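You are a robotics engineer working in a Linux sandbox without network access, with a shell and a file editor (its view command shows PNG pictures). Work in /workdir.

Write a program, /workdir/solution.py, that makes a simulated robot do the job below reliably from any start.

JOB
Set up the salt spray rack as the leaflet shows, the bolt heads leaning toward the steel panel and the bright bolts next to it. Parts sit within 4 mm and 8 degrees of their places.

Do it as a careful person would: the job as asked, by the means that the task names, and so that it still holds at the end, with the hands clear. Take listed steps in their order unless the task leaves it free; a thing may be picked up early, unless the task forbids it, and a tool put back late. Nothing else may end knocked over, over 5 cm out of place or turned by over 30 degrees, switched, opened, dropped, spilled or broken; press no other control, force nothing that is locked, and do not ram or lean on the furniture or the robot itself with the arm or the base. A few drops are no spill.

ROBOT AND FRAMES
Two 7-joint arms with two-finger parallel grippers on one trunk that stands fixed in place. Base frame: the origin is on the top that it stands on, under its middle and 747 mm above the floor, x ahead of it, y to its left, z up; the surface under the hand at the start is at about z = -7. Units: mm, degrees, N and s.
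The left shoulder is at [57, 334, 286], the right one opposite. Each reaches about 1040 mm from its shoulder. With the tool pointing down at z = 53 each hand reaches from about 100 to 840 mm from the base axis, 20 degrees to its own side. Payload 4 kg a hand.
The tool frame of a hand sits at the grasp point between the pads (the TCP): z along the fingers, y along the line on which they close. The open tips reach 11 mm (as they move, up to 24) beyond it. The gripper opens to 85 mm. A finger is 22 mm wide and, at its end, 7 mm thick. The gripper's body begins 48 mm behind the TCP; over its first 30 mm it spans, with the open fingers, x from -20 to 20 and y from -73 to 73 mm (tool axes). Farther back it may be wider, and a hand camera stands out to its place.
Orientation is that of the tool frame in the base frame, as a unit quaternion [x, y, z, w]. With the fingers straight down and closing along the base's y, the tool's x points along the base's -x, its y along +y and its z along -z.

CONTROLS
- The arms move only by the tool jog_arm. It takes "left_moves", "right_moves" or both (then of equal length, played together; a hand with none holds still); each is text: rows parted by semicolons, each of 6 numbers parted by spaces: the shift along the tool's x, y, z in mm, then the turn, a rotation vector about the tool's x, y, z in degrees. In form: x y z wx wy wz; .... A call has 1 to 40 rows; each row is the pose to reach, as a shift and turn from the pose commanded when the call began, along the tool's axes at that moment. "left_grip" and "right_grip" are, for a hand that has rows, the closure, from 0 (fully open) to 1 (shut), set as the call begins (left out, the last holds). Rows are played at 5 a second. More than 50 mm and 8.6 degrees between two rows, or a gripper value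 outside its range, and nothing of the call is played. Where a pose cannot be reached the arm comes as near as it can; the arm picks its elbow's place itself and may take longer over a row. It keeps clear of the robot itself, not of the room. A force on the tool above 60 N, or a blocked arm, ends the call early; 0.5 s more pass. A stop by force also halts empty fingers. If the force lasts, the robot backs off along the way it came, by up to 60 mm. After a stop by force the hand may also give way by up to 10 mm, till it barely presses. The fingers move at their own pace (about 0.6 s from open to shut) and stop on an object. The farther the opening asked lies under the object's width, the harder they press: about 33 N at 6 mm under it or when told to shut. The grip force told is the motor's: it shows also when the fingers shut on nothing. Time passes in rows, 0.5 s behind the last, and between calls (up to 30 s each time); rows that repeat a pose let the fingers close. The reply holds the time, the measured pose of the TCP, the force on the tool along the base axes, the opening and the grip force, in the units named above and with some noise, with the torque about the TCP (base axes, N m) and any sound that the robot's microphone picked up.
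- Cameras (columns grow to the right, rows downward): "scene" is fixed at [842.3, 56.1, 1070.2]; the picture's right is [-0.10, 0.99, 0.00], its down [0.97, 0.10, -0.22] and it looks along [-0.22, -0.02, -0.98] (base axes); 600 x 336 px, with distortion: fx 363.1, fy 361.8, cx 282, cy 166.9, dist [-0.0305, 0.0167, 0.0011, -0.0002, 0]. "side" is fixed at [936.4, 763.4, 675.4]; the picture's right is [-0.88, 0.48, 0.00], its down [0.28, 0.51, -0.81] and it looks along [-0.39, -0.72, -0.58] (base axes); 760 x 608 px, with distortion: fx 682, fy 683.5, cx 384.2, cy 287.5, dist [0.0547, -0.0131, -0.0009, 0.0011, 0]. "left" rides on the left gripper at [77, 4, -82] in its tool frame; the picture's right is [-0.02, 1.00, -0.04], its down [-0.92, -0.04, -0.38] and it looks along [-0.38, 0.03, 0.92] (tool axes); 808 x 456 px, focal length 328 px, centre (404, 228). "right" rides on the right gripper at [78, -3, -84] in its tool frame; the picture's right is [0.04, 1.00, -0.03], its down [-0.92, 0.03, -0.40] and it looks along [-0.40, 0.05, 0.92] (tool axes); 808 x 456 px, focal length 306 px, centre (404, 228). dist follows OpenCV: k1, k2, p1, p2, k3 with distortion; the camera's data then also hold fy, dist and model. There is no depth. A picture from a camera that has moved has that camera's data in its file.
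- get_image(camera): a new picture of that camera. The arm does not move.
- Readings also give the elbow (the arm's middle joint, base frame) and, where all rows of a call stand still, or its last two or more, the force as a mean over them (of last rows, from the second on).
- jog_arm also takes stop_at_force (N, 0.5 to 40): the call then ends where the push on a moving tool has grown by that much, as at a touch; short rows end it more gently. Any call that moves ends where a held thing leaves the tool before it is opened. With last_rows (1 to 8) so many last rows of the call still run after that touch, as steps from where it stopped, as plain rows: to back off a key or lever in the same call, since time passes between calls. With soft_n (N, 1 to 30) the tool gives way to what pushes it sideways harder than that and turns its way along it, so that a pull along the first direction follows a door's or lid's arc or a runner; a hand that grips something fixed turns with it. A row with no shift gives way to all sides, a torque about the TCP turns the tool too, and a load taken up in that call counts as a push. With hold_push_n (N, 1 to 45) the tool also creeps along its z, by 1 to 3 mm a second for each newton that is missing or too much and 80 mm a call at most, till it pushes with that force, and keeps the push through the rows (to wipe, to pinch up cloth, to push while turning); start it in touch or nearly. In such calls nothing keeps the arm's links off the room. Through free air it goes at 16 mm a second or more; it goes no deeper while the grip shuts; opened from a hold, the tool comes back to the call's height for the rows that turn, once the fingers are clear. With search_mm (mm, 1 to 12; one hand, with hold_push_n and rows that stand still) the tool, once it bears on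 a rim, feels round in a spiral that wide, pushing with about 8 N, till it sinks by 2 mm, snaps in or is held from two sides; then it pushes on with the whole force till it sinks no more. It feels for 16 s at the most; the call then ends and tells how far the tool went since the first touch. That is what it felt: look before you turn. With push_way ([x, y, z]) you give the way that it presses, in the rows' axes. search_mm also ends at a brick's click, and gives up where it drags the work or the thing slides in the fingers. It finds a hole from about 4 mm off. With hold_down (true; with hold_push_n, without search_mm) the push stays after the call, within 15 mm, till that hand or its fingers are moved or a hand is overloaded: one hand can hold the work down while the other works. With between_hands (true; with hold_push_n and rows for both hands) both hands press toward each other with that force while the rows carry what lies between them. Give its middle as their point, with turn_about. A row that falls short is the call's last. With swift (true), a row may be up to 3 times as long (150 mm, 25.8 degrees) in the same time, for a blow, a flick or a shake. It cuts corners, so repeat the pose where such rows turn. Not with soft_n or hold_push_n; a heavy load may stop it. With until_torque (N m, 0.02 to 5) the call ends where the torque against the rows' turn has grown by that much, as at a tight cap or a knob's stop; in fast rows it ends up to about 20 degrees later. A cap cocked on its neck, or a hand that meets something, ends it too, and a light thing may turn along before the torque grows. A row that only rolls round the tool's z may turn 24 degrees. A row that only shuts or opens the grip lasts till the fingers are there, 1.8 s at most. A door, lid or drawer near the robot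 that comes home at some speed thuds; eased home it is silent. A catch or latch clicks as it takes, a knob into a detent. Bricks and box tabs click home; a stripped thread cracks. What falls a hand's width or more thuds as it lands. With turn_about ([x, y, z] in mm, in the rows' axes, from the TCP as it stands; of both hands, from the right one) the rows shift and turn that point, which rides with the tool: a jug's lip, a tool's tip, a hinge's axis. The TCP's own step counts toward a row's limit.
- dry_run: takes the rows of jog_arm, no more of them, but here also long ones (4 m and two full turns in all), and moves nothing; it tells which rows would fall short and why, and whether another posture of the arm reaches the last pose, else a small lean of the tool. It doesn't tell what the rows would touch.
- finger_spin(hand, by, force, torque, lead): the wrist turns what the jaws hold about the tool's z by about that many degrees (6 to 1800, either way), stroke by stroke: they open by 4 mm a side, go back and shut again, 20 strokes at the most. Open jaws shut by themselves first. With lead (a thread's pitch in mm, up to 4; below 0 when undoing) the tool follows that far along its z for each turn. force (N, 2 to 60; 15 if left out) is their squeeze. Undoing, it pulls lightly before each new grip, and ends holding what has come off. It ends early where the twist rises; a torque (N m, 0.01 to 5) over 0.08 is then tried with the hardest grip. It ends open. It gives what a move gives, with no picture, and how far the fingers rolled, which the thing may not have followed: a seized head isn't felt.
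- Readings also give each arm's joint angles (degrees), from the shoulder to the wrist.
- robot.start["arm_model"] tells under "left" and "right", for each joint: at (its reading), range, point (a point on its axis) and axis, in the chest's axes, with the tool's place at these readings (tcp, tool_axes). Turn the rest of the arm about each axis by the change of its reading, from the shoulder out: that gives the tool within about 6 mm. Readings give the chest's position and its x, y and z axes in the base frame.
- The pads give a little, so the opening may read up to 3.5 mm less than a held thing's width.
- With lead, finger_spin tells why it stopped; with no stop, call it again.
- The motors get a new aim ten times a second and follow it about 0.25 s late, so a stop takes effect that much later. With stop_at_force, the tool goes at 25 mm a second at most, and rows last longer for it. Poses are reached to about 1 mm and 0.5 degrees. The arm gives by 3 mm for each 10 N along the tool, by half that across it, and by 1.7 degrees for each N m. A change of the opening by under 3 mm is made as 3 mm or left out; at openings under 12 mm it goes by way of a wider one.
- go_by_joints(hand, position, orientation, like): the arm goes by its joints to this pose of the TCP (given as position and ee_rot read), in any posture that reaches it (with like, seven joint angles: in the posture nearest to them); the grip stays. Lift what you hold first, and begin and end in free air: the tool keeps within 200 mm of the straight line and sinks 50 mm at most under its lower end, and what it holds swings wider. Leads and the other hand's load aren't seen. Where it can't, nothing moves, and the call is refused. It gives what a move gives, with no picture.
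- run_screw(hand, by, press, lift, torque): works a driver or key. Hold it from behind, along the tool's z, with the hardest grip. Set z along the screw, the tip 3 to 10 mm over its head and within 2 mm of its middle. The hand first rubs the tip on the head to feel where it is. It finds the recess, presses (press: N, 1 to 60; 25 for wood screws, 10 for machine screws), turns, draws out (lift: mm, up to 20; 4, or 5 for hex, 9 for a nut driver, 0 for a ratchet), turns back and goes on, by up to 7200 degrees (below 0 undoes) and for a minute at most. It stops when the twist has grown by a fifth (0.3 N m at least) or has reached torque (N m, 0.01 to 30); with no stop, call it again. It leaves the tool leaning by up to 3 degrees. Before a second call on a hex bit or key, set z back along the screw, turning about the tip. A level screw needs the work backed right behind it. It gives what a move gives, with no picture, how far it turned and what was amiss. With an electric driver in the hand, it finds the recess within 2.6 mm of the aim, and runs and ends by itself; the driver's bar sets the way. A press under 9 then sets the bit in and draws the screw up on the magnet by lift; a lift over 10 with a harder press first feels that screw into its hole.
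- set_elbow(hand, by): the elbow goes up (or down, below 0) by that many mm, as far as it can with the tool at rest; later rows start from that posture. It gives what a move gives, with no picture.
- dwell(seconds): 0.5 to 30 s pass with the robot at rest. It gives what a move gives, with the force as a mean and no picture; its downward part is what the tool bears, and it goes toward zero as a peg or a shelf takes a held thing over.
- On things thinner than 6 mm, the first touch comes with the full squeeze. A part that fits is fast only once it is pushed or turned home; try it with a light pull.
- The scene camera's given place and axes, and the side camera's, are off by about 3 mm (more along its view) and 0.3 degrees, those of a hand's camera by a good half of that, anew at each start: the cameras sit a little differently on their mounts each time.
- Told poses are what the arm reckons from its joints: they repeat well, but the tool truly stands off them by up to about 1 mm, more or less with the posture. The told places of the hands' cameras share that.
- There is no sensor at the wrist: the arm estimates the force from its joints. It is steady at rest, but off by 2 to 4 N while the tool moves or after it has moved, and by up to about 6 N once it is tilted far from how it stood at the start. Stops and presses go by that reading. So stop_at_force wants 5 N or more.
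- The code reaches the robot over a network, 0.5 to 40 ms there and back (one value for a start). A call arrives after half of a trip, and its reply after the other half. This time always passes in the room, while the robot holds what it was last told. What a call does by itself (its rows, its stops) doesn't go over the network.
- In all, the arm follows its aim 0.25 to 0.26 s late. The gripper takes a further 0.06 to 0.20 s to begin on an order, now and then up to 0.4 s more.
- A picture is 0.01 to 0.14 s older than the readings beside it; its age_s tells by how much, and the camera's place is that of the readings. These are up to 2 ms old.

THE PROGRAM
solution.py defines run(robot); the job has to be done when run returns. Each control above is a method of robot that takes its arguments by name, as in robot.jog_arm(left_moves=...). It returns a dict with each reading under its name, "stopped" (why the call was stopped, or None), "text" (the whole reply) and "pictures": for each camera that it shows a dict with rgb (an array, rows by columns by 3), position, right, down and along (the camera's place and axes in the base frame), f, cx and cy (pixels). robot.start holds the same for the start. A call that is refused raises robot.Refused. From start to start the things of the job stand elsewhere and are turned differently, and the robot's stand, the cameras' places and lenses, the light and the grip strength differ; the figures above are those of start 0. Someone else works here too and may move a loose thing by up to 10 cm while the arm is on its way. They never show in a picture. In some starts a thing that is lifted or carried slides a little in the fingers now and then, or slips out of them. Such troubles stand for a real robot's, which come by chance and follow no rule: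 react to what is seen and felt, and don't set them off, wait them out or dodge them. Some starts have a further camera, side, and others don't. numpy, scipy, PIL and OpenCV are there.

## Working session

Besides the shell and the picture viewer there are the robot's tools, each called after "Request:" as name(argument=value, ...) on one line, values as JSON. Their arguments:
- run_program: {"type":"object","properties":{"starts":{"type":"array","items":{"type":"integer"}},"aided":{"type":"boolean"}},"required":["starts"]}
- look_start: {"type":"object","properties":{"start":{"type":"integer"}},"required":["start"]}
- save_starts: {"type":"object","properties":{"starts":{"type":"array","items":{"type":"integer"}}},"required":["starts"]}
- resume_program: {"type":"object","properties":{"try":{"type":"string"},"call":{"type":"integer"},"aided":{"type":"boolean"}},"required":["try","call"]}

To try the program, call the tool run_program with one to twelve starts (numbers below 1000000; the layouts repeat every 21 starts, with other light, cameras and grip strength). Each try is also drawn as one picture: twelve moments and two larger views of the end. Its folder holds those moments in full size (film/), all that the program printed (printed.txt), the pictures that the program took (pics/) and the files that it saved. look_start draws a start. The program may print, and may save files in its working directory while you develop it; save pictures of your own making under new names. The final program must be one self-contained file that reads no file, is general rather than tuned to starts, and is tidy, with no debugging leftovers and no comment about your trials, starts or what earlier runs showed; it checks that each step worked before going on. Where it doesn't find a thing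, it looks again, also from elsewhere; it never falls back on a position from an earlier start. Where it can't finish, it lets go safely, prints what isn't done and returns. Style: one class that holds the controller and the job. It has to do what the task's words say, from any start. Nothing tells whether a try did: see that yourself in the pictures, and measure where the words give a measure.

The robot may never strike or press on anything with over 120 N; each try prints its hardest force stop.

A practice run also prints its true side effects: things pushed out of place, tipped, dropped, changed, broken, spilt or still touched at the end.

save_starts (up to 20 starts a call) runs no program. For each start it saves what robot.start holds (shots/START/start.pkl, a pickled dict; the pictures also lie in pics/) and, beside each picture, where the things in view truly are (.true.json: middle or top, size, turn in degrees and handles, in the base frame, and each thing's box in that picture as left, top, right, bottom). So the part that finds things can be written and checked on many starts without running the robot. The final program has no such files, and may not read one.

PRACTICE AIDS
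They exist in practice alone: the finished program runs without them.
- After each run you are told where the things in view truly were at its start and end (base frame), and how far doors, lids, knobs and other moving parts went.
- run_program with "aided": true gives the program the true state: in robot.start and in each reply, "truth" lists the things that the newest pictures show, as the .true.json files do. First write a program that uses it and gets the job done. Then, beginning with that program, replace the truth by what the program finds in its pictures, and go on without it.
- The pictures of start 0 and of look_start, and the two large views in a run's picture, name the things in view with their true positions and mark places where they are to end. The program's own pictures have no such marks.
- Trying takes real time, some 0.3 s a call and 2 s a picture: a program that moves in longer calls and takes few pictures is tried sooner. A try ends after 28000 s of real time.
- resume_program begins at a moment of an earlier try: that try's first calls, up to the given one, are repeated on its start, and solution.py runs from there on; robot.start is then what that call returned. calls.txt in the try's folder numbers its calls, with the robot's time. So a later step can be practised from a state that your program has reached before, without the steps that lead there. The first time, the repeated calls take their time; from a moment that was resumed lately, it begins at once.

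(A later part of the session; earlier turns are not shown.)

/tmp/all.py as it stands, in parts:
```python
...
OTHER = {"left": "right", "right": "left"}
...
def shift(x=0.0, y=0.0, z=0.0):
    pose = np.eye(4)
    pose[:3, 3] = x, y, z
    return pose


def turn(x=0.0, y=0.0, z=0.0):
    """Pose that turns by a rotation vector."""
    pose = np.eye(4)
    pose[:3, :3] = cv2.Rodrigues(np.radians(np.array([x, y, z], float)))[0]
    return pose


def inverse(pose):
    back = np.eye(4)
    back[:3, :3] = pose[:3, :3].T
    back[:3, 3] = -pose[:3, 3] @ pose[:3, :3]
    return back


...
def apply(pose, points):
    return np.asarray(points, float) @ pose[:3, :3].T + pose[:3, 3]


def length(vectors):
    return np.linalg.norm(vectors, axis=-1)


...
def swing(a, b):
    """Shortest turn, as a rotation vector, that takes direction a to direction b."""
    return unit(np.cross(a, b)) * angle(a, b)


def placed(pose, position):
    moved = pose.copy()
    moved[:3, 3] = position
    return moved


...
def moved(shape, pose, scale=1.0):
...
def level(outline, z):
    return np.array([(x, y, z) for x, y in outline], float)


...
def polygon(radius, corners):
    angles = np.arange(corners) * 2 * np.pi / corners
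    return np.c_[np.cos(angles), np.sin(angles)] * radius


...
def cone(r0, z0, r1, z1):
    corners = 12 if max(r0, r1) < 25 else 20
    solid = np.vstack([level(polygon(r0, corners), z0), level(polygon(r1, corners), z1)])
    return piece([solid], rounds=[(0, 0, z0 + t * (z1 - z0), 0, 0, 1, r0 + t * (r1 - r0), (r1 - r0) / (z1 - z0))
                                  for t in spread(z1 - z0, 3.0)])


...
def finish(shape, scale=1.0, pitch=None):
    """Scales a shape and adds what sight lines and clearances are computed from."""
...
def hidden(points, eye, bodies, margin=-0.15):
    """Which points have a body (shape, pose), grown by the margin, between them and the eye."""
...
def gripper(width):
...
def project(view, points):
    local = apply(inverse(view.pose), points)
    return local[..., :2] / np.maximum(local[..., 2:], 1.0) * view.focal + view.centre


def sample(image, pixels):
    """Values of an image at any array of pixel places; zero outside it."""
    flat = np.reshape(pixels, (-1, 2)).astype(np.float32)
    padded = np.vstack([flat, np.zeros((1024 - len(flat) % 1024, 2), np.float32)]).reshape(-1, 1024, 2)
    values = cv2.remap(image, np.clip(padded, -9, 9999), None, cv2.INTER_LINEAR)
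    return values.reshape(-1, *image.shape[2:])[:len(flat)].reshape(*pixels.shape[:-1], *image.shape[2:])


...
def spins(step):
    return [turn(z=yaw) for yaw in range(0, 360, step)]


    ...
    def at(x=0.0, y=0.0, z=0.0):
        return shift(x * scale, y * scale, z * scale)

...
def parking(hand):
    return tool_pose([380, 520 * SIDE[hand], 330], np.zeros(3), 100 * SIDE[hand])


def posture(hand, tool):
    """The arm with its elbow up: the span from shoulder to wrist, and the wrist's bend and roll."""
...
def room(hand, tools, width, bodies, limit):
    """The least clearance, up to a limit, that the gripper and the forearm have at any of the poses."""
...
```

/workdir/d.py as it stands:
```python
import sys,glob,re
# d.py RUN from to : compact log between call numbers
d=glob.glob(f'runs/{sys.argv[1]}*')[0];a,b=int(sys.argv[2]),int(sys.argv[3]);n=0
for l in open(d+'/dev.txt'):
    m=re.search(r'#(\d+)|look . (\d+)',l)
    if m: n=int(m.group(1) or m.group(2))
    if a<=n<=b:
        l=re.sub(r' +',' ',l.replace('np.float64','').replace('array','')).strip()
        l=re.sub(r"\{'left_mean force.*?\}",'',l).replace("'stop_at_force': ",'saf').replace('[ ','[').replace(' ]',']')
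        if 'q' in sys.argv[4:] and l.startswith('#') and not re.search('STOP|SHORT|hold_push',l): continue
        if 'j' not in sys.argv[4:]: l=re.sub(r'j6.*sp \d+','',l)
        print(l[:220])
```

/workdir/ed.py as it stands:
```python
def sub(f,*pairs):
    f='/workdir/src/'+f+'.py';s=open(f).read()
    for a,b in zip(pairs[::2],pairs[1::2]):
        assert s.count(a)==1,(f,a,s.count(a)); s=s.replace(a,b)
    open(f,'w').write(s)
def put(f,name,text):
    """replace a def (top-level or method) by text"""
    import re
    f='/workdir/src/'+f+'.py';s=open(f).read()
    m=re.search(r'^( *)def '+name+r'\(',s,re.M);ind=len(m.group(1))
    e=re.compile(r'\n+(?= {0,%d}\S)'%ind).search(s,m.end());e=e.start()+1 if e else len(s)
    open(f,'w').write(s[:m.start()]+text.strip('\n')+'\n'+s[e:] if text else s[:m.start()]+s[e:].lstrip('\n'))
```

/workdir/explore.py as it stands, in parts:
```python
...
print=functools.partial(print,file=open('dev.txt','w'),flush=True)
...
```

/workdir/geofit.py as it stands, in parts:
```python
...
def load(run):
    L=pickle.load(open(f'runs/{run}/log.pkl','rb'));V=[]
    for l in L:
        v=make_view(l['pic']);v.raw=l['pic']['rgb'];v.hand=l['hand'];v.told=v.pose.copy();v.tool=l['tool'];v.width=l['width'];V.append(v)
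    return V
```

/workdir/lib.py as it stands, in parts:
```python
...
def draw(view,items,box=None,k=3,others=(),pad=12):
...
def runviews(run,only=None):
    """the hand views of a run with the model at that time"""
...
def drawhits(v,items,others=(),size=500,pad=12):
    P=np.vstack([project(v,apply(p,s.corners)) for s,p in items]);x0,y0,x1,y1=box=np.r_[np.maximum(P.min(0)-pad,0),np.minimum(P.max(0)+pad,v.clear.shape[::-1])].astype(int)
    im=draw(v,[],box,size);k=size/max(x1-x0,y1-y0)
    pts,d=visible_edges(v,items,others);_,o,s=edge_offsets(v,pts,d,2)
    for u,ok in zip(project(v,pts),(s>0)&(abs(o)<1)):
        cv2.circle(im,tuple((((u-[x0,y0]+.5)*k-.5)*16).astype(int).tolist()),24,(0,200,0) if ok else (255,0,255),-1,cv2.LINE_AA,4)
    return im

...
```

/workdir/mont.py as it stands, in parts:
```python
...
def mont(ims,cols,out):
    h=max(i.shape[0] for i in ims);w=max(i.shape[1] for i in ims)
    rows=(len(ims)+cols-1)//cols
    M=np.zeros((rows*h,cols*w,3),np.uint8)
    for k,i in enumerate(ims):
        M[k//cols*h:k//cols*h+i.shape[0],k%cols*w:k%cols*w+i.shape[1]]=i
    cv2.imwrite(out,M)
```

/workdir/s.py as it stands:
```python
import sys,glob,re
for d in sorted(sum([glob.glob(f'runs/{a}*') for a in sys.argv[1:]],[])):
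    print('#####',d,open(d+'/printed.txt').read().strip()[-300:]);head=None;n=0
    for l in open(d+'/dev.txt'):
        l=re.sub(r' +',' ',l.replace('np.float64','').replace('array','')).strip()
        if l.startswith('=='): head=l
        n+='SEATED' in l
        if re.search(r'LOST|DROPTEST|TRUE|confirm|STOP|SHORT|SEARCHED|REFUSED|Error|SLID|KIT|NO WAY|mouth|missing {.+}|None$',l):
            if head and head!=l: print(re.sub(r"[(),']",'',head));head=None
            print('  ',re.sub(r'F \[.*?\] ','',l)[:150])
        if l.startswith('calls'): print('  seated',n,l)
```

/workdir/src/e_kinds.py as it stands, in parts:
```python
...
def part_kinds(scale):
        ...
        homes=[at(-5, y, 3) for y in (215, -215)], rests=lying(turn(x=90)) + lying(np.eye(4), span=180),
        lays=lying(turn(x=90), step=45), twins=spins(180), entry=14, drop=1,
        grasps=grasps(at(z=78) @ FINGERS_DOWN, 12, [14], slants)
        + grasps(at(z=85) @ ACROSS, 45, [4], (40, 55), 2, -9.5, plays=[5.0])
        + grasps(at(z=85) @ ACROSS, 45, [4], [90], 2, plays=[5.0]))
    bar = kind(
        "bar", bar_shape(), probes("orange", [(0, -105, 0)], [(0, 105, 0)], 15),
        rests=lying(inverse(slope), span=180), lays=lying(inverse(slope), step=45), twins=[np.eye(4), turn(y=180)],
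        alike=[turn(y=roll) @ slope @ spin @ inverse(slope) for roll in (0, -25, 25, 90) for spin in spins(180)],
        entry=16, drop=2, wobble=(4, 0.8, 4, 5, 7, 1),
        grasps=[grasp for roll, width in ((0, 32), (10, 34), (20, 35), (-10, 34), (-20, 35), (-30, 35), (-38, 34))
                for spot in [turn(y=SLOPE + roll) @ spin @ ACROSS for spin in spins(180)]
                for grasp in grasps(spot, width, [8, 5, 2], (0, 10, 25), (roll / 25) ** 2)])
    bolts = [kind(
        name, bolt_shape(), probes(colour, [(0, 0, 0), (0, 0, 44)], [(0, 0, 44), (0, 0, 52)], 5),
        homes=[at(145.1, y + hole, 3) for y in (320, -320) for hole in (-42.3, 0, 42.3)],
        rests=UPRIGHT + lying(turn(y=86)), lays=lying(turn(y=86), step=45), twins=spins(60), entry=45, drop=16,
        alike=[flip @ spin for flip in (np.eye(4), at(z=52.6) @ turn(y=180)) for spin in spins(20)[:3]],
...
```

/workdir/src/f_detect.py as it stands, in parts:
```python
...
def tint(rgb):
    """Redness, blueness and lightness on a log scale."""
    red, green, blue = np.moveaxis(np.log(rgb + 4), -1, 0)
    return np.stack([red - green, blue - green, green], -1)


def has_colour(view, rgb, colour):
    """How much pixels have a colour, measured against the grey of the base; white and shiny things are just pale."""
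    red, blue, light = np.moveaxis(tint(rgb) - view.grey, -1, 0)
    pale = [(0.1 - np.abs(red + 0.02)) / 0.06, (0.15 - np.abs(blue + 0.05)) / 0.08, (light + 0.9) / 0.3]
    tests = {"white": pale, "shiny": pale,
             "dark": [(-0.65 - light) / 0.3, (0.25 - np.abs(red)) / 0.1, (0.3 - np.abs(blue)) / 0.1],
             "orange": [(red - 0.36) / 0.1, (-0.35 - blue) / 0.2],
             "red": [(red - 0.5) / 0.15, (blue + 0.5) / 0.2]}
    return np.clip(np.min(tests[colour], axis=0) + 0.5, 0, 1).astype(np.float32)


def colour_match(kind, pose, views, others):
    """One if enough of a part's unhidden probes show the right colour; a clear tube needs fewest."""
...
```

```bash
cd /workdir; python3 s.py 013 | grep -v SLID | cut -c1-140 | head -120
```

```text
##### runs/013_start17 
== bar -1 60 right costs [0.16 0.23 0. ] short 0 lean [10 10]
   DROPTEST bar 6 11
   LOST bar [ 3. -12. 120.] None 72
   TRUE bar [ 64. -41. 26.] tilt 165 yaw 116.0
   confirm bar 0.788 0.542 [245 198] 0.494 tilt 14.534
== bar -1 82 right costs [1.01 0.71 0.3 ] short 0 lean [11 14]
   LOST bar [-29. -0. 80.] None 119
   TRUE bar [-27. -13. 67.] tilt 149 yaw 95.0
   confirm bar 0.979 0.508 [236 235] 0.471 tilt 31.563
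== bar -1 130 right costs [0. 0. 0.] short 0 lean [26 20]
== bar 1 157 left costs [0.16 0.18 0. ] short 0 lean [9 10]
   DROPTEST bar 1 11
   LOST bar [164. 103. 100.] None 170
   TRUE bar [216. 111. 7.] tilt 171 yaw 105.0
   confirm bar 0.501 0.847 [251 235] 0.808 tilt 8.625
== black bolt 1 199 left costs [0.  0.  0.72] short 1 lean [0 20]
== bright bolt -1 304 right costs [0.  0.  0.72] short 1 lean [3 20]
== panel 0 332 left costs [0.11 0.34 0.82] short 1 lean [23 25]
== funnel 1 398 left costs [0. 0. 0.] short 0 lean [31 31]
   DROPTEST funnel 10 20
   LOST funnel [ -4. 258. 168.] None 411
   TRUE funnel [-109. 269. 26.] tilt 75 yaw 79.0
   confirm funnel 0.793 0.803 [209 248] 0.767 tilt 74.563
== funnel -1 445 right costs [3.69 0.82 0.55] short 0 lean [5 70]
  seated 15 calls 479 real 1079.057 in robot 914.319
##### runs/013_start26 Not in the rack: panel, tube, tube, funnel, funnel
== black bolt 1 99 right costs [0.11 0.07 0.85] short 4 lean [15 5]
   LOST black bolt [ 163. -234. 24.] None 103
   TRUE black bolt [ 163. -234. 25.] tilt 0 yaw -76.0
   missing {'black bolt': 1}
   TRUE black bolt [ 163. -234. 25.] tilt 0 yaw -76.0
   confirm black bolt 10.331 0.731 [78 47] 0.633 tilt 0.403
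== black bolt 1 121 right costs [0.11 0.12 0.85] short 4 lean [15 5]
   DROPTEST black bolt 7 15
   LOST black bolt [ 84. -61. 143.] None 133
   LOST funnel [ 23. -304. 51.] None 137
   TRUE black bolt [ 131. -101. 7.] tilt 86 yaw -53.0
   TRUE funnel [ -14. -236. 36.] tilt 79 yaw 91.0
   confirm funnel 2.157 0.691 [227 189] 0.66 tilt 78.761
   confirm black bolt 9.842 0.725 [84 82] 0.649 tilt 85.723
== black bolt 0 165 right costs [0.11 0.  0.85] short 4 lean [15 5]
   STOPOVER black bolt [ 77. -217. 5. -97. -40. -104.] False
== bright bolt 0 245 left costs [2.69 0.92 3.22] short 16 lean [63 48]
== panel 0 289 left costs [0.11 0.  0.93] short 1 lean [25 25]
   #302 r n20 d [594.7 -69.2 98.6] miss [204.8 302.9 200.2 22.7 -15. -63.7] w 85.1 j6 61/63 j7 28/20 sw -6 sp 496 SHORT {'right hand out of 
   #303 r n15 d [ 185.8 -378.9 -16.1] miss [223.3 312.2 178.2 22.7 -15. -63.8] w 85.1 j6 61/63 j7 28/21 sw -6 sp 496 SHORT {'right hand out 
   #306 r n20 d [289.1 81.8 43.4] miss [ 32.3 -40.9 7.8 -3.1 1.2 20.7] w 85.1 j6 -87/63 j7 -45/166 sw 47 sp 500 SHORT {'right hand out of re
   #308 l n3 d [ 4.3 0.5 17.2] miss [ -3.4 -1.2 -14.3 -1.6 0.3 0.6] w 1.3 j6 96/92 j7 -20/-11 sw 25 sp 682 {'stop_at_force': 12.0} SHORT {'l
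   #310 r n17 d [-16.2 106.4 -13.1] miss [32.9 23.7 6.5 -3.1 -0.9 42.5] w 85.1 j6 -117/74 j7 175/60 sw 98 sp 507 SHORT {'right hand out of r
   #312 r n9 d [-40.2 5.2 -6.2] miss [33.3 23.2 6.9 -3.1 -1. 42. ] w 85.1 j6 -117/74 j7 175/60 sw 98 sp 507 SHORT {'right hand out of reach,
   #313 r n3 d [ 0.2 3.1 -56.8] miss [ 0.6 -5.1 47.8 -0. -0. 0.6] w 85.1 j6 -117/75 j7 175/59 sw 97 sp 511 {'stop_at_force': 20} SHORT {'rig
   #317 r n9 d [-0.1 -0. -0.2] miss [ 1.2 -0.9 1.6 -0.3 0.1 48.3] w 85.1 j6 -117/77 j7 175/61 sw 97 sp 511 SHORT {'right hand out of reach, 
   #319 r n20 d [ 339. -472. 27.8] miss [-138.1 84.8 43.8 4. 2.5 11.8] w 85.1 j6 -104/77 j7 175/29 sw 63 sp 579 SHORT {'right hand out of re
   #321 r n12 d [ 191.2 -253.9 -62.9] miss [-262.9 152.2 109. 6.9 5.3 22.6] w 85.1 j6 -104/77 j7 175/29 sw 64 sp 580 SHORT {'right hand out 
   #322 r n3 d [ -7.7 15.6 -70.8] miss [ 4.9 -13.1 56.6 -0.3 0.5 0.1] w 85.1 j6 -106/79 j7 175/30 sw 67 sp 585 {'stop_at_force': 20} SHORT {
   #325 r n20 d [-165.2 275.4 -26.8] miss [ 24.2 122.7 31.3 1.7 -2.8 55.5] w 85.1 j6 -99/77 j7 63/-85 sw 56 sp 579 SHORT {'right hand out of
   #328 r n20 d [-316.3 -71.7 -50.6] miss [-272. 153.7 93.9 10.3 -2.8 136.1] w 85.1 j6 -104/76 j7 60/-84 sw 66 sp 578 SHORT {'right hand out
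   #330 r n20 d [-313.5 -77.6 -48. ] miss [-271.6 154.1 93.9 10.4 -2.4 135.2] w 85.1 j6 -99/76 j7 65/-83 sw 57 sp 578 SHORT {'right hand out
   #331 r n3 d [ 17.9 -0. -70.6] miss [-13. -0.1 55.1 -0. -0. 0.1] w 85.1 j6 -102/79 j7 65/-82 sw 59 sp 587 {'stop_at_force': 20} SHORT {'ri
   #334 r n20 d [-168.8 276.3 -19.4] miss [ 23.6 123.5 28.2 1.9 -2.8 55.1] w 85.1 j6 -99/75 j7 62/-85 sw 58 sp 576 SHORT {'right hand out of
   #337 r n20 d [-314.7 -70.9 -59.8] miss [-269.4 153.8 104.4 10.3 -2.9 136.6] w 85.1 j6 -101/75 j7 61/-84 sw 61 sp 575 SHORT {'right hand o
   #339 r n20 d [-314.5 -72.8 -58.4] miss [-268.6 153.9 104. 10.4 -2.9 135.7] w 85.1 j6 -100/75 j7 63/-83 sw 60 sp 576 SHORT {'right hand ou
   #340 r n3 d [ 20.2 0.3 -80.4] miss [-13.2 -0.1 60.5 0.1 -0.6 0.5] w 85.1 j6 -103/78 j7 64/-82 sw 61 sp 588 {'stop_at_force': 20} SHORT {'
   #341 r n20 d [-319.9 -74.6 -34.9] miss [-275.4 161.1 85.2 11.1 -3.1 136.2] w 85.1 j6 -104/79 j7 63/-82 sw 63 sp 589 SHORT {'right hand ou
   #344 l n14 d [ 6.1 0.3 24.4] miss [-1.9 0.2 -9.7 -0.1 0. 0. ] w 1.6 j6 66/58 j7 -40/-23 sw 20 sp 475 {'stop_at_force': 8.0} STOP stopped 
   #347 r n13 d [-359.1 -36.8 -38.9] miss [314.3 117.9 138.9 -4.9 -17.9 12.3] w 85.1 j6 -105/78 j7 63/-82 sw 65 sp 588 SHORT {'right hand ou
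   #349 r n13 d [-359.3 -36.2 -39.5] miss [313.7 117.5 138.4 -4.6 -17.6 12.6] w 85.1 j6 -102/78 j7 63/-83 sw 62 sp 586 SHORT {'right hand ou
   #350 r n3 d [ 14.7 -0.7 -60. ] miss [-10.8 0.5 49.3 -0. -0. 0.4] w 85.1 j6 -102/80 j7 65/-82 sw 59 sp 593 {'stop_at_force': 20} SHORT {'r
   #353 r n19 d [ 10.7 403.2 -80.1] miss [282.4 126.1 147.8 -10.3 -9. 95.5] w 85.1 j6 -93/67 j7 -26/-175 sw 53 sp 536 SHORT {'right hand out
   #356 r n20 d [-100.8 168.1 -43.8] miss [ 18.1 191. 54.5 4.4 -3.9 142.7] w 85.1 j6 -93/67 j7 -25/-173 sw 53 sp 535 SHORT {'right hand out 
   #358 r n20 d [-104.6 165.1 -42.6] miss [ 16.6 191.7 54.8 4. -3.8 143.2] w 85.1 j6 -89/67 j7 -22/-173 sw 46 sp 536 SHORT {'right hand out 
   #359 r n4 d [ -2.3 -28.4 -80.8] miss [ 2.3 28.3 80.7 -0. -0. 0. ] w 85.1 j6 -89/67 j7 -22/-173 sw 46 sp 536 {'stop_at_force': 20} SHORT {
   #360 r n20 d [-104.6 165.1 -42.8] miss [ 16.7 191.7 54.6 4. -3.8 143.2] w 85.1 j6 -89/67 j7 -22/-173 sw 46 sp 536 SHORT {'right hand out 
   #363 r n20 d [-104.9 165.6 -42.8] miss [ 17.8 188. 53.4 3.8 -3.8 139.2] w 85.1 j6 -95/68 j7 -22/-170 sw 56 sp 539 SHORT {'right hand out 
   #365 r n20 d [-116. 163.4 -44.1] miss [ -0.4 197.2 57. 4.5 -3.8 145.1] w 85.1 j6 -95/68 j7 -21/-169 sw 55 sp 539 SHORT {'right hand out o
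   #366 r n4 d [ -0.1 -28.2 -80.7] miss [ 0.1 27.5 78.9 -0. -0. 0. ] w 85.1 j6 -95/68 j7 -21/-169 sw 55 sp 540 {'stop_at_force': 20} SHORT {
   #367 r n20 d [-117. 163.5 -42.6] miss [ -0.1 197.4 55.7 4.9 -3.8 144.4] w 85.1 j6 -95/68 j7 -20/-168 sw 55 sp 540 SHORT {'right hand out 
   #370 l n14 d [ 5.7 0.1 24.5] miss [-1.7 -0.1 -9.1 0.3 -0.2 -0.2] w 1.3 j6 54/57 j7 0/-22 sw -21 sp 473 {'stop_at_force': 8.0} STOP stoppe
   #371 l n2 d [ 0. -0. 0.] miss [ 0.8 -0.6 6.4 -0.5 0.4 -0.1] w 1.6 j6 53/56 j7 8/-22 sw -28 sp 469 {'hold_push_n': 10, 'search_mm': 3} SHO
   SEARCHED 2.863
   #374 r n20 d [-115. 160.4 -52.4] miss [ 2.4 192.7 64.1 5.3 -3.7 143.8] w 85.1 j6 -95/67 j7 -19/-167 sw 55 sp 540 SHORT {'right hand out o
   #376 r n20 d [-116.8 158.8 -51.5] miss [ 1.9 193.1 64.8 4.8 -4. 143. ] w 85.1 j6 -94/68 j7 -18/-166 sw 54 sp 542 SHORT {'right hand out o
   #377 r n3 d [ 0.5 -27. -78.4] miss [ 0.9 12.8 36.6 0.2 -0.3 0.3] w 85.1 j6 -98/74 j7 -13/-164 sw 53 sp 565 {'stop_at_force': 20} SHORT {'
   #380 r n20 d [-166.6 275.6 -25. ] miss [ 24.4 123.5 29.8 1.7 -3.3 55.9] w 85.1 j6 -101/77 j7 62/-85 sw 60 sp 581 SHORT {'right hand out o
   #383 r n20 d [-319.1 -70.1 -47.7] miss [-276.9 154.3 93.8 10.4 -3.7 137.5] w 85.1 j6 -101/77 j7 62/-84 sw 60 sp 580 SHORT {'right hand ou
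   #385 r n20 d [-319. -72.7 -46.6] miss [-275.8 154.9 93.6 10.3 -3.8 137.3] w 85.1 j6 -101/77 j7 62/-84 sw 60 sp 582 SHORT {'right hand out
   #386 r n3 d [ 17.6 0.3 -71.1] miss [-12.9 0. 57.9 0.5 -0.2 0.2] w 85.1 j6 -100/79 j7 65/-84 sw 56 sp 588 {'stop_at_force': 20} SHORT {'ri
   #389 r n20 d [-170.4 277.2 -18.5] miss [ 24.1 126.3 27.6 1.6 -3.1 56.2] w 85.1 j6 -99/76 j7 62/-85 sw 58 sp 578 SHORT {'right hand out of
   #392 r n13 d [-361.1 -33.6 -47.5] miss [310.8 126.4 141.4 -5.7 -17.2 14.2] w 85.1 j6 -99/75 j7 61/-86 sw 58 sp 576 SHORT {'right hand out
   #394 r n13 d [-359.5 -32.7 -47.9] miss [310. 125.7 141. -5.5 -17.1 14.2] w 85.1 j6 -101/75 j7 59/-86 sw 62 sp 575 SHORT {'right hand out 
   #395 r n4 d [ 20.8 -0.7 -81.7] miss [-14.2 1.1 62.4 0.1 -0.6 0.1] w 85.1 j6 -105/78 j7 60/-85 sw 65 sp 586 {'stop_at_force': 20} SHORT {'
   #396 r n13 d [-365.3 -32. -24.9] miss [320.6 125.7 123.7 -5.1 -17.4 14. ] w 85.1 j6 -102/78 j7 62/-84 sw 61 sp 585 SHORT {'right hand out
   #399 r n20 d [-321.7 -65.3 -36.1] miss [-275.7 160.1 84.8 10.8 -2.7 137.9] w 85.1 j6 -103/77 j7 61/-85 sw 63 sp 585 SHORT {'right hand ou
   #401 r n20 d [-321.6 -65.4 -36.3] miss [-275.8 160.2 84.8 10.8 -2.4 137.4] w 85.1 j6 -100/77 j7 63/-84 sw 58 sp 584 SHORT {'right hand ou
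   #402 r n3 d [ 15.5 -0.9 -62.4] miss [-11.6 1.3 49.3 0.2 -0.1 0. ] w 85.1 j6 -101/79 j7 65/-83 sw 57 sp 591 {'stop_at_force': 20} SHORT {'
   #405 r n20 d [-169.4 276.6 -17.3] miss [ 24. 125.3 28.7 1.6 -2.9 55.9] w 85.1 j6 -100/75 j7 61/-85 sw 60 sp 577 SHORT {'right hand out of
== panel 0 412 right costs [0.11 0.64 0.77] short 1 lean [25 25]
   #416 r n10 d [-229.5 -76.3 80.5] miss [ 80.1 8.6 -96.1 -9.7 13.5 2. ] w 13.1 j6 -77/56 j7 54/-79 sw 62 sp 538 SHORT {'right hand out of r
   #418 r n7 d [-100.9 -19.6 72.3] miss [ 62.7 3. -72.5 -7. 10.1 1.6] w 13.1 j6 -72/50 j7 52/-76 sw 64 sp 527 SHORT {'right hand out of reac
   #419 r n6 d [ -14.2 -37.7 -165.7] miss [10. 19.2 86.8 0.4 0.1 0.4] w 13.1 j6 -78/63 j7 59/-78 sw 59 sp 565 {'stop_at_force': 20} SHORT {'
   #420 r n7 d [-70.5 10.9 138.3] miss [ 30.1 -17.5 -91.5 -3.7 6.1 1.4] w 13.1 j6 -71/51 j7 52/-73 sw 65 sp 532 SHORT {'right hand out of re
== panel 0 421 left costs [0.  0.  1.54] short 0 lean [20 20]
   #423 r n20 d [ 313.5 426.3 -233.9] miss [132.4 67.7 7.6 1.3 4.9 33.3] w 13.1 j6 -117/78 j7 175/60 sw 103 sp 542 SHORT {'right hand out of
   #425 r n8 d [-146.8 15.9 -19.2] miss [132. 66.7 7.6 1.2 4.8 33.4] w 13.1 j6 -117/78 j7 175/60 sw 103 sp 541 SHORT {'right hand out of rea
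   #426 r n3 d [ 4.2 -2.5 -57.4] miss [-3.8 0.1 49.5 -0.5 0.3 -0. ] w 13.1 j6 -117/79 j7 175/60 sw 103 sp 542 {'stop_at_force': 20} SHORT {'
   #430 r n9 d [-0. 0. -0.] miss [ 1.3 -0.9 0.8 0. 0.2 48.2] w 13.1 j6 -117/78 j7 175/61 sw 97 sp 512 SHORT {'right hand out of reach, appro
   LOST panel [ 91. 195. 43.] None 432
   TRUE panel [ 89. 198. 49.] tilt 29 yaw 144.0
   confirm panel 2.621 0.809 [66 60] 0.702 tilt 28.334
== panel 0 443 left costs [0.11 0.  0.91] short 0 lean [20 25]
   #453 r n20 d [ 347.6 -475.4 143.7] miss [133.8 185.3 176.2 13.9 -15.7 -20.5] w 82.9 j6 -95/63 j7 99/-54 sw 49 sp 496 SHORT {'right hand o
   #455 r n12 d [-117.5 -296. -91.1] miss [171.5 194.4 206.3 15.5 -18.1 -23.2] w 82.9 j6 -92/63 j7 100/-54 sw 46 sp 496 SHORT {'right hand o
   #456 r n5 d [ 44.4 54.1 -115.1] miss [-1.2 -5. 0.2 -0.5 -0.1 -0.4] w 85.1 j6 -105/82 j7 116/-41 sw 45 sp 571 {'stop_at_force': 20} SHORT
   #459 r n20 d [ -50.6 350.4 -124.2] miss [132.5 155.8 217.3 -9. -22.8 96.5] w 82.4 j6 -112/72 j7 -23/-175 sw 63 sp 529 SHORT {'right hand 
   #462 r n18 d [-184.5 269.4 -42.5] miss [204.8 198.1 152.8 -8.8 -22.6 97. ] w 85.1 j6 -112/72 j7 -24/-176 sw 63 sp 529 SHORT {'right hand 
   #464 r n18 d [-178.2 266.4 -42.4] miss [204.2 197.7 153.1 -8.8 -22.6 97. ] w 85.1 j6 -110/71 j7 -24/-176 sw 61 sp 529 SHORT {'right hand 
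   #465 r n4 d [ 17.7 -50.6 -80.6] miss [-0.4 5.2 10. -0. -0.1 0. ] w 85.1 j6 -117/83 j7 -14/-168 sw 61 sp 573 {'stop_at_force': 20} SHORT {
   #468 r n20 d [ -53.3 353.7 -124.3] miss [129. 156.5 215.1 -8.6 -22.7 96.9] w 85.1 j6 -117/71 j7 -25/-176 sw 70 sp 529 SHORT {'right hand 
   #471 r n18 d [-178.5 266.4 -44.1] miss [205.2 196.5 155.3 -8.5 -22.7 97. ] w 85.1 j6 -117/71 j7 -25/-176 sw 70 sp 528 SHORT {'right hand 
```

```bash
cd /workdir && python3 - <<'EOF'
from lib import *
T=pickle.load(open('runs/013_start26/tape.pkl','rb'))
for n in list(range(298,319)):
    name,k,o=T[n]
    if name=='get_image': continue
    if not o: print(n,name,'refused');continue
    h='left' if 'left_moves' in k or k.get('hand')=='left' else 'right'
    print(n,name,h[0],k.get('by',''),np.round(o[h+'_position']),np.round(o[h+'_joint angles']),np.round(o[h+'_elbow']),str({a:b for a,b in o.items() if a not in T[0][2] and a!='truth' and 'mean' not in a})[:330 if n in (302,306,308) else 0])
EOF
grep -m3 REFUSED runs/013_start26/dev.txt | cut -c1-300
```

```text
298 jog_arm l  [378. 101.  79.] [ 32.  44. -28. 101.  39.  65. -40.] [309. 182. 591.] 
299 jog_arm l  [378. 100.  79.] [ 32.  44. -28. 101.  39.  65. -40.] [309. 183. 591.] 
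300 jog_arm l  [372.  92. 105.] [ 32.  42. -29.  98.  37.  70. -38.] [300. 186. 600.] 
301 jog_arm l  [496. -56. 132.] [ 42.  62. -26.  45.  38.  97. -20.] [338.  85. 485.] 
302 jog_arm r  [ 497. -327.  292.] [30. 13. 25. 98.  9. 62. 28.] [ 148. -285.  695.] {'right hand out of reach, approached as far as the arm can': 'row 9 (row 9: the arm would meet the other arm; short by 20.0 mm and 4.0 degrees)', "right joints allow a turn about the tool's z of": [250.0, 0.0]}
303 jog_arm r  [ 497. -328.  293.] [30. 13. 25. 98.  9. 62. 28.] [ 147. -286.  695.] 
304 jog_arm r  [ 496. -328.  380.] [30. 10. 25. 85. 10. 77. 31.] [ 130. -296.  699.] 
305 go_by_joints r  [ 380. -520.  330.] [  88.  -25.   94.   94. -155.  -84.  -96.] [  67. -504.  669.] 
306 jog_arm r  [ 503. -302.  293.] [ 141.  -37.   92.   98. -125.  -87.  -46.] [ 261. -479.  624.] {'right hand out of reach, approached as far as the arm can': 'row 18 (row 18: the arm would meet the other arm; short by 17.0 mm and 7.0 degrees)', "right joints allow a turn about the tool's z of": [0.0, -50.0]}
308 jog_arm l  [498. -55. 130.] [ 42.  62. -26.  45.  38.  96. -20.] [339.  85. 484.] {'left hand out of reach, approached as far as the arm can': 'row 1 (row 1: the arm would meet the other arm; short by 7.0 mm and 1.0 degrees)', "left joints allow a turn about the tool's z of": [200.0, 0.0]}
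309 jog_arm r  [ 449. -438.  314.] [ 114.  -51.   69.   97. -124. -102.  108.] [ 202. -619.  557.] 
310 jog_arm r  [ 409. -492.  324.] [ 111.  -63.   55.   96. -121. -117.  175.] [ 200. -674.  484.] 
311 set_elbow r 218.25950240287045 [ 409. -492.  324.] [ 111.  -63.   55.   96. -121. -117.  175.] [ 200. -674.  484.] 
312 jog_arm r  [ 409. -492.  323.] [ 111.  -63.   55.   96. -121. -117.  176.] [ 201. -674.  484.] 
313 jog_arm r  [ 408. -489.  332.] [ 111.  -62.   55.   95. -122. -118.  175.] [ 200. -670.  491.] 
314 go_by_joints r  [ 380. -520.  330.] [  88.  -25.   94.   94. -155.  -84.  -96.] [  67. -504.  669.] 
315 jog_arm r  [ 380. -520.  330.] [  96.  -50.   69.   94. -133. -103.   25.] [ 101. -644.  563.] 
316 jog_arm r  [ 380. -520.  330.] [ 101.  -58.   60.   94. -127. -113.  173.] [ 138. -677.  511.] 
317 jog_arm r  [ 379. -519.  329.] [ 104.  -62.   55.   95. -125. -117.  175.] [ 158. -686.  488.] 
318 jog_arm l  [366.  89. 122.] [ 34.  41. -30.  97.  36.  74. -39.] [292. 183. 605.] 
```

```bash
cd /workdir && python3 - <<'EOF'
from lib import *
def pose(o,h):
    p=shift(*o[h+'_position']);p[:3,:3]=Rotation.from_quat(o[h+'_ee_rot']).as_matrix();return p
def limb(a,b,r): return moved(cone(r,0,r,length(b-a)),placed(turn(*swing(Z,b-a)),a))
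parks={'left':[],'right':[]};ok=[]
for run in sorted(glob.glob('runs/0[01]*')):
    try: T=pickle.load(open(run+'/tape.pkl','rb'))
    except Exception: continue
    shown=0
    for n,(name,k,o) in enumerate(T):
        if name!='jog_arm' or not o: continue
        h='left' if 'left_moves' in k else 'right';g=OTHER[h];a,b=pose(o,h),pose(o,g)
        if length((a-parking(h))[:3,3])<5 and '26' not in run: parks[h].append(o[h+'_joint angles'])
        meet='other arm' in o['text']
        if length((a-b)[:3,3])<420:
            A,B=posture(h,a),posture(g,b);hb=[(gripper(round(min(o[g+'_grip_width'],85))),b)];ab=[(finish(limb(B.wrist,np.array(o[g+'_elbow']),50)),np.eye(4))]
            segs=lambda P,t,hh:[np.linspace(t[:3,3]-60*t[:3,2],P.wrist,12),np.linspace(P.wrist,o[hh+'_elbow'],12)]
            D=np.array([[length(p[:,None]-q).min() for q in segs(B,b,g)] for p in segs(A,a,h)])
            r=(round(room(h,[a],85,hb,200)),round(room(h,[a],85,ab,200)),D.round().ravel().tolist())
            if meet and shown<6: print(run[5:],n,h,r);shown+=1
            if not meet and '26' not in run: ok.append(r)
print(sorted(ok)[:40:8]);print(sorted(ok,key=lambda r:r[1])[:40:8])
for h in parks: print(h,np.median(parks[h],0),np.std(parks[h],0),posture(h,parking(h)).roll)
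EOF
```

```text
008_start8 193 right (-30, 58, [104.0, 197.0, 104.0, 197.0])
008_start8 194 right (-30, 58, [104.0, 197.0, 104.0, 197.0])
013_start26 302 right (-40, -7, [112.0, 112.0, 196.0, 196.0])
013_start26 303 right (-40, -6, [113.0, 113.0, 196.0, 196.0])
013_start26 306 right (-38, -13, [84.0, 84.0, 183.0, 182.0])
013_start26 308 left (-44, 34, [85.0, 186.0, 85.0, 184.0])
013_start26 353 right (-28, -19, [95.0, 95.0, 186.0, 147.0])
013_start26 356 right (-29, -15, [97.0, 97.0, 203.0, 151.0])
[(-30, 58, [104.0, 197.0, 104.0, 197.0]), (6, 200, [207.0, 353.0, 207.0, 353.0]), (22, 200, [179.0, 350.0, 203.0, 350.0]), (28, 184, [215.0, 320.0, 215.0, 320.0]), (33, 200, [240.0, 332.0, 336.0, 332.0])]
[(-27, 13, [105.0, 152.0, 105.0, 152.0]), (-7, 86, [166.0, 225.0, 166.0, 225.0]), (103, 105, [321.0, 321.0, 259.0, 259.0]), (129, 121, [319.0, 319.0, 312.0, 312.0]), (21, 128, [184.0, 265.0, 181.0, 259.0])]
left [-38.2   9.1  -8.5  92.6   1.3  78.6 109.4] [23.64  7.91 34.42  0.74 11.    3.81 12.15] 109.93554874457448
right [-26.6   8.8   5.5  92.9  -1.   78.7 112. ] [16.38  0.94 19.84  0.58  3.39  0.29  3.86] 109.93554874457448
```

```bash
cd /workdir && python3 d.py 013_start26 99 121 q | cut -c1-130; echo; python3 d.py 013_start17 82 120 q | grep -v ^look | cut -c1-170
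```

```text
look l 99 [-0.6 -0.4 -0.] [267] [318]
follow bar [-0.07 0.44 0.43 1.66 -1.65 -0.08] 0.869 [225] [254] 1
SEATED ('bar', 1) [-0.19 0.36 0.42] 2.3 99
== black bolt 1 99 ('right', 'costs', ([0.11, 0.07, 0.85]), 'short', 4, 'lean', [15, 5])
look r 103 [-0.2 -0.4 0.4] [228] [290]
follow black bolt [0.52 -0.06 0.03 -0.01 -0.04 -0.95] 0.699 [51] [68] 0.478 settled
LOST black bolt [163. -234. 24.] None 103
look r 106 [0. -0.2 0.2] [623] [719]
look r 108 [-0.4 0.2 0.] [490] [564]
TRUE black bolt [163. -234. 25.] tilt 0 yaw -76.0
cand black bolt [281. 80. 22.] tilt 172 0.446 188 0 0.292 False
missing {'black bolt': 1}
look r 112 [-0.3 -0.1 0.2] [607] [696]
look r 114 [0.3 -0.2 0.1] [885] [1008]
TRUE black bolt [163. -234. 25.] tilt 0 yaw -76.0
cand black bolt [164. -234. 25.] tilt 1 0.754 369 0 0.716 True
missing {}
look r 118 [-0.3 -0.1 0.3] [386] [429]
REPOSE right 17.431 [0.58 -0.21 -0.16 -0.04 0.08 -0.09] [34.6, 46.5, 20.8, 78.2, -6.9, 41.3, -16.6] 3.699
look r 121 [-0.5 -0.4 -0.1] [363] [414]
confirm black bolt 10.331 0.731 [78 47] 0.633 tilt 0.403
missing {}
== black bolt 1 121 ('right', 'costs', ([0.11, 0.12, 0.85]), 'short', 4, 'lean', [15, 5])

confirm bar 0.788 0.542 [245 198] 0.494 tilt 14.534
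missing {}
== bar -1 82 ('right', 'costs', ([1.01, 0.71, 0.3]), 'short', 0, 'lean', [11, 14])
REPOSE right 33.663 [0.06 -0.23 -0.06 0.08 0.15 0.01] [81.3, 37.8, 23.5, 106.9, 34.4, 31.4, -25.7] 5.798
follow bar [-0.13 0.03 -0.19 0.15 0.48 -0.09] 0.678 [120] [172] 0.955
follow bar [0.16 0.06 0.22 0.38 -1.72 0.12] 0.612 [130 135] [183 245] 1
gripped 32.703 31.9
grip [-1.38 0.16 -0.7 0.54 -0.56 0.59] 0.536 [228] SLID
kit? [0.45 0.17 -0.02 0.01 0.05 -0.05] 0.721 0.651
grip [-0.53 0.03 0.88 0.51 -0.34 0.15] 0.438 [229 170]
grip [-0.2 0.16 0.22 1.28 -0.39 0.19] 0.351 [228 171]
grip [-0.25 -0. 0.42 0.38 -0.12 0.16] 0.435 [229 171]
grip [-0.08 0.12 0.16 0.44 -0.02 -0.01] 0.338 [229 171]
grip [-0.14 0.05 0.29 0.3 0.11 0.06] 0.44 [229 171]
grip [-0.07 0.06 0.06 0.29 -0.18 0.02] 0.364 [229 173]
down 0.562 entry 15.39 short 0.0
grip [-1.03 0.8 -0.74 -0.62 13.71 -0.5] 0.364 [216 117] SLID
placed 0.774 0.437
follow bar [-0.48 0.01 0.86 2.57 5.25 0.37] 0.151 [40] [260] 1
LOST bar [-29. -0. 80.] None 119
```

```bash
cd /workdir && python3 - <<'EOF'
from lib import *
ims=[]
V=runviews('013_start26',[103,106,108,112]);p=[p for n,p,s in V[0].parts if n=='black bolt' and abs(p[0,3]-743)<5][0];k=V[0].kinds['black bolt']
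for v in V:
    c=project(v,apply(p,k.middle)).astype(int);ims.append(draw(v,[],(c[0]-45,max(c[1]-45,0),c[0]+45,c[1]+45),350));print(v.number,[round(colour_match(v.kinds[n],p,[v],[]),2) for n in ('black bolt','bright bolt')],(tint(sample(v.rgb,project(v,apply(p,[q for _,q in k.probes]))))-v.grey).T)
V=runviews('013_start17',lambda d:82<d['number']<120 and d['load']);print([v.number for v in V])
for v in V[:3]+V[-2:-1]:
    ims.append(drawhits(v,[(v.kinds['bar'].shape,v.load[1])],v.bodies,350))
mont(ims,4,'v/a.png')
EOF
```

```text
103 [np.float64(0.73), np.float64(0.32)] [[-0.3  -0.31 -0.09 -0.    0.03  0.03  0.02  0.02  0.02  0.02]
 [-0.2  -0.23 -0.1  -0.01 -0.    0.01  0.01  0.01  0.01  0.01]
 [-1.54 -1.37 -1.2  -0.44 -0.4  -0.42 -0.4  -0.4  -0.4  -0.41]]
106 [np.float64(0.8), np.float64(0.8)] [[ 0.01  0.02  0.03  0.03  0.03  0.03  0.03  0.03  0.04  0.04]
 [ 0.    0.    0.01  0.01  0.01  0.01  0.01  0.01  0.01  0.01]
 [-0.49 -0.49 -0.5  -0.5  -0.5  -0.5  -0.51 -0.51 -0.52 -0.52]]
108 [1, np.float64(0.18)] [[ 0.05  0.05  0.06  0.06 -0.06 -0.48 -0.47 -0.11  0.03  0.05]
 [-0.01 -0.02 -0.03 -0.01 -0.07 -0.34 -0.32 -0.11  0.   -0.01]
 [-1.53 -1.43 -1.4  -1.36 -1.47 -1.96 -1.9  -1.73 -1.48 -1.49]]
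112 [np.float64(0.8), np.float64(0.8)] [[ 0.03  0.04  0.03  0.03  0.02  0.02  0.01  0.01  0.01  0.01]
 [-0.   -0.   -0.01 -0.02 -0.02 -0.02 -0.02 -0.02 -0.03 -0.03]
 [-1.33 -1.34 -1.34 -1.34 -1.34 -1.32 -1.32 -1.32 -1.32 -1.32]]
[94, 96, 97, 99, 100, 102, 103, 105, 106, 108, 109, 111, 112, 115, 116]
```

View /workdir/v/a.png

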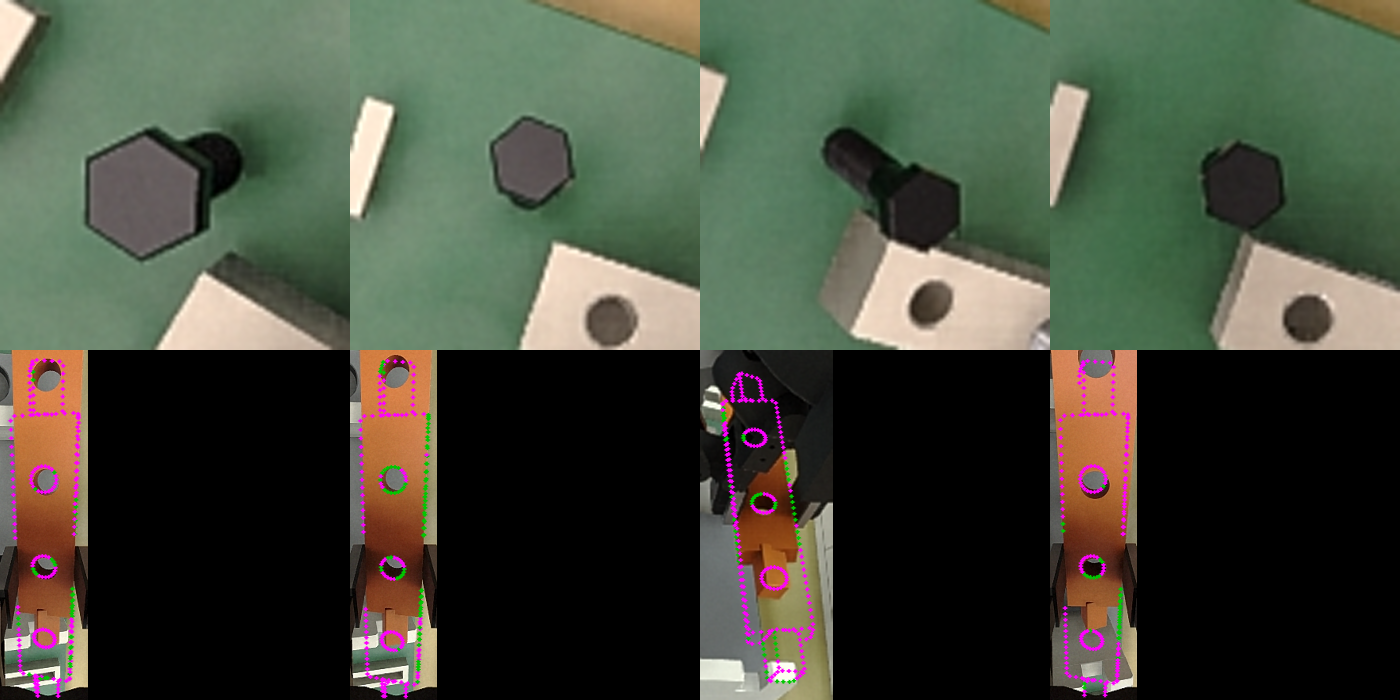

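```bash
cd /workdir && cat > e.py <<'EOF'
from ed import *
sub('f_detect','''"dark": [(-0.65 - light) / 0.3, (0.25 - np.abs(red)) / 0.1, (0.3 - np.abs(blue)) / 0.1],''','''"dark": [(-0.6 - light - 1.4 * np.abs(red)) / 0.3],''')
sub('e_kinds','''        alike=[turn(y=roll) @ slope @ spin @ inverse(slope) for roll in (0, -25, 25, 90) for spin in spins(180)],
''','''        alike=[slip @ slope @ spin @ inverse(slope) for spin in spins(180)
               for slip in (np.eye(4), at(y=48), at(y=-48), turn(y=25), turn(y=-25), turn(y=90))],
''')
EOF
python3 e.py; cat > t26.py <<'EOF'
from lib import *
R={'black bolt':[],'bright bolt':[]}
for run in sorted(glob.glob('runs/0*')):
    if run[5:8] not in ('007','009','010','011','013'): continue
    L=open(run+'/dev.txt').read().split('\n');G=[];looks=[]
    for l in L:
        w=l.split()
        if w[:1]==['look']: looks.append(int(w[2]))
        if w[:1]==['follow'] and 'bolt' in l: G.append((' '.join(w[1:3]),looks[-1],'settled' in l))
    if not G: continue
    for g in range(0,len(G),8):
      V={v.number:v for v in runviews(run[5:],[n for _,n,_ in G[g:g+8]])}
      for name,n,st in G[g:g+8]:
        v=V[n];i=min([i for i,(a,p,s) in enumerate(v.parts) if a==name],key=lambda i:length((v.parts[i][1]@shift(z=45)-v.carrier@shift(z=50))[:3,3]))
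        o=[b for j,b in enumerate(v.bodies) if j!=i+3];c=[colour_match(v.kinds[a],v.parts[i][1],[v],o) for a in R]
        R[name].append((round(float(c[0]-c[1]),2),round(float(c[0]),2),round(float(c[1]),2),run[5:8]+'/'+run[14:],n,int(st)))
for a,s in zip(R,(1,-1)): print(a,len(R[a]),sorted(R[a])[::s][:9])
EOF
python3 t26.py
```

```text
black bolt 99 [(0.0, 0.13, 0.13, '010/34', 286, 0), (0.0, 0.53, 0.53, '011/34', 121, 0), (0.0, 0.8, 0.8, '009/22', 121, 0), (0.0, 0.8, 0.8, '009/22', 143, 0), (0.0, 0.8, 0.8, '009/22', 164, 0), (0.0, 0.8, 0.8, '010/21', 142, 0), (0.0, 0.8, 0.8, '010/21', 168, 0), (0.0, 0.8, 0.8, '010/21', 187, 0), (0.0, 0.8, 0.8, '010/31', 119, 0)]
bright bolt 77 [(0.56, 1.0, 0.44, '013/3', 268, 1), (0.41, 1.0, 0.59, '010/31', 201, 1), (0.2, 1.0, 0.8, '009/22', 189, 1), (0.19, 0.74, 0.55, '011/34', 232, 1), (0.08, 1.0, 0.92, '013/3', 266, 1), (0.01, 1.0, 0.99, '011/39', 213, 1), (0.0, 1.0, 1.0, '011/39', 211, 1), (0.0, 0.8, 0.8, '013/3', 283, 0), (0.0, 0.8, 0.8, '013/3', 264, 0)]
```

```bash
cd /workdir && python3 - <<'EOF'
s=open('t26.py').read()
s=s.replace("        R[name].append((round(float(c[0]-c[1]),2),","""        if not st: continue
        P=v.parts[i][1];T=tint(sample(v.rgb,project(v,apply(P,level(polygon(5,8),52.6)*v.scale))))-v.grey
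        Q=apply(P,np.vstack([level(polygon(3,4),z) for z in range(4,50,2)])*v.scale);Q=Q[~hidden(Q,v.pose[:3,3],o+[(v.kinds[name].mirrors[0],P)])];U=(tint(sample(v.rgb,project(v,Q)))-v.grey)[:,2] if len(Q)>8 else [np.nan]
        S[name].append([np.median(T[:,2]),np.median(U),np.percentile(U,80),c[0],c[1]])
        R[name].append((round(float(c[0]-c[1]),2),""").replace("for run in sorted","S={a:[] for a in R}\nfor run in sorted")
s=s[:s.rindex('for a,s')]+"for a in S: print(a,len(S[a]));print(np.nanpercentile(S[a],[0,5,25,50,75,95,100],axis=0).T)\n"
exec(s)
EOF
```

```text
black bolt 71
[[-2.51 -1.91 -1.36 -0.88 -0.65 -0.4  -0.34]
 [-2.29 -2.19 -1.91 -1.77 -1.57 -1.27 -1.05]
 [-2.13 -1.93 -1.64 -1.44 -1.2  -0.77 -0.33]
 [ 0.8   0.8   1.    1.    1.    1.    1.  ]
 [ 0.13  0.15  0.18  0.32  0.43  0.8   0.87]]
bright bolt 53
[[-0.87 -0.19  0.21  0.38  0.48  0.54  0.55]
 [-0.89 -0.81 -0.49 -0.37 -0.26 -0.04  0.09]
 [-0.68 -0.55 -0.33 -0.24 -0.14  0.11  0.25]
 [ 0.15  0.16  0.18  0.32  0.49  1.    1.  ]
 [ 0.44  0.72  1.    1.    1.    1.    1.  ]]
```

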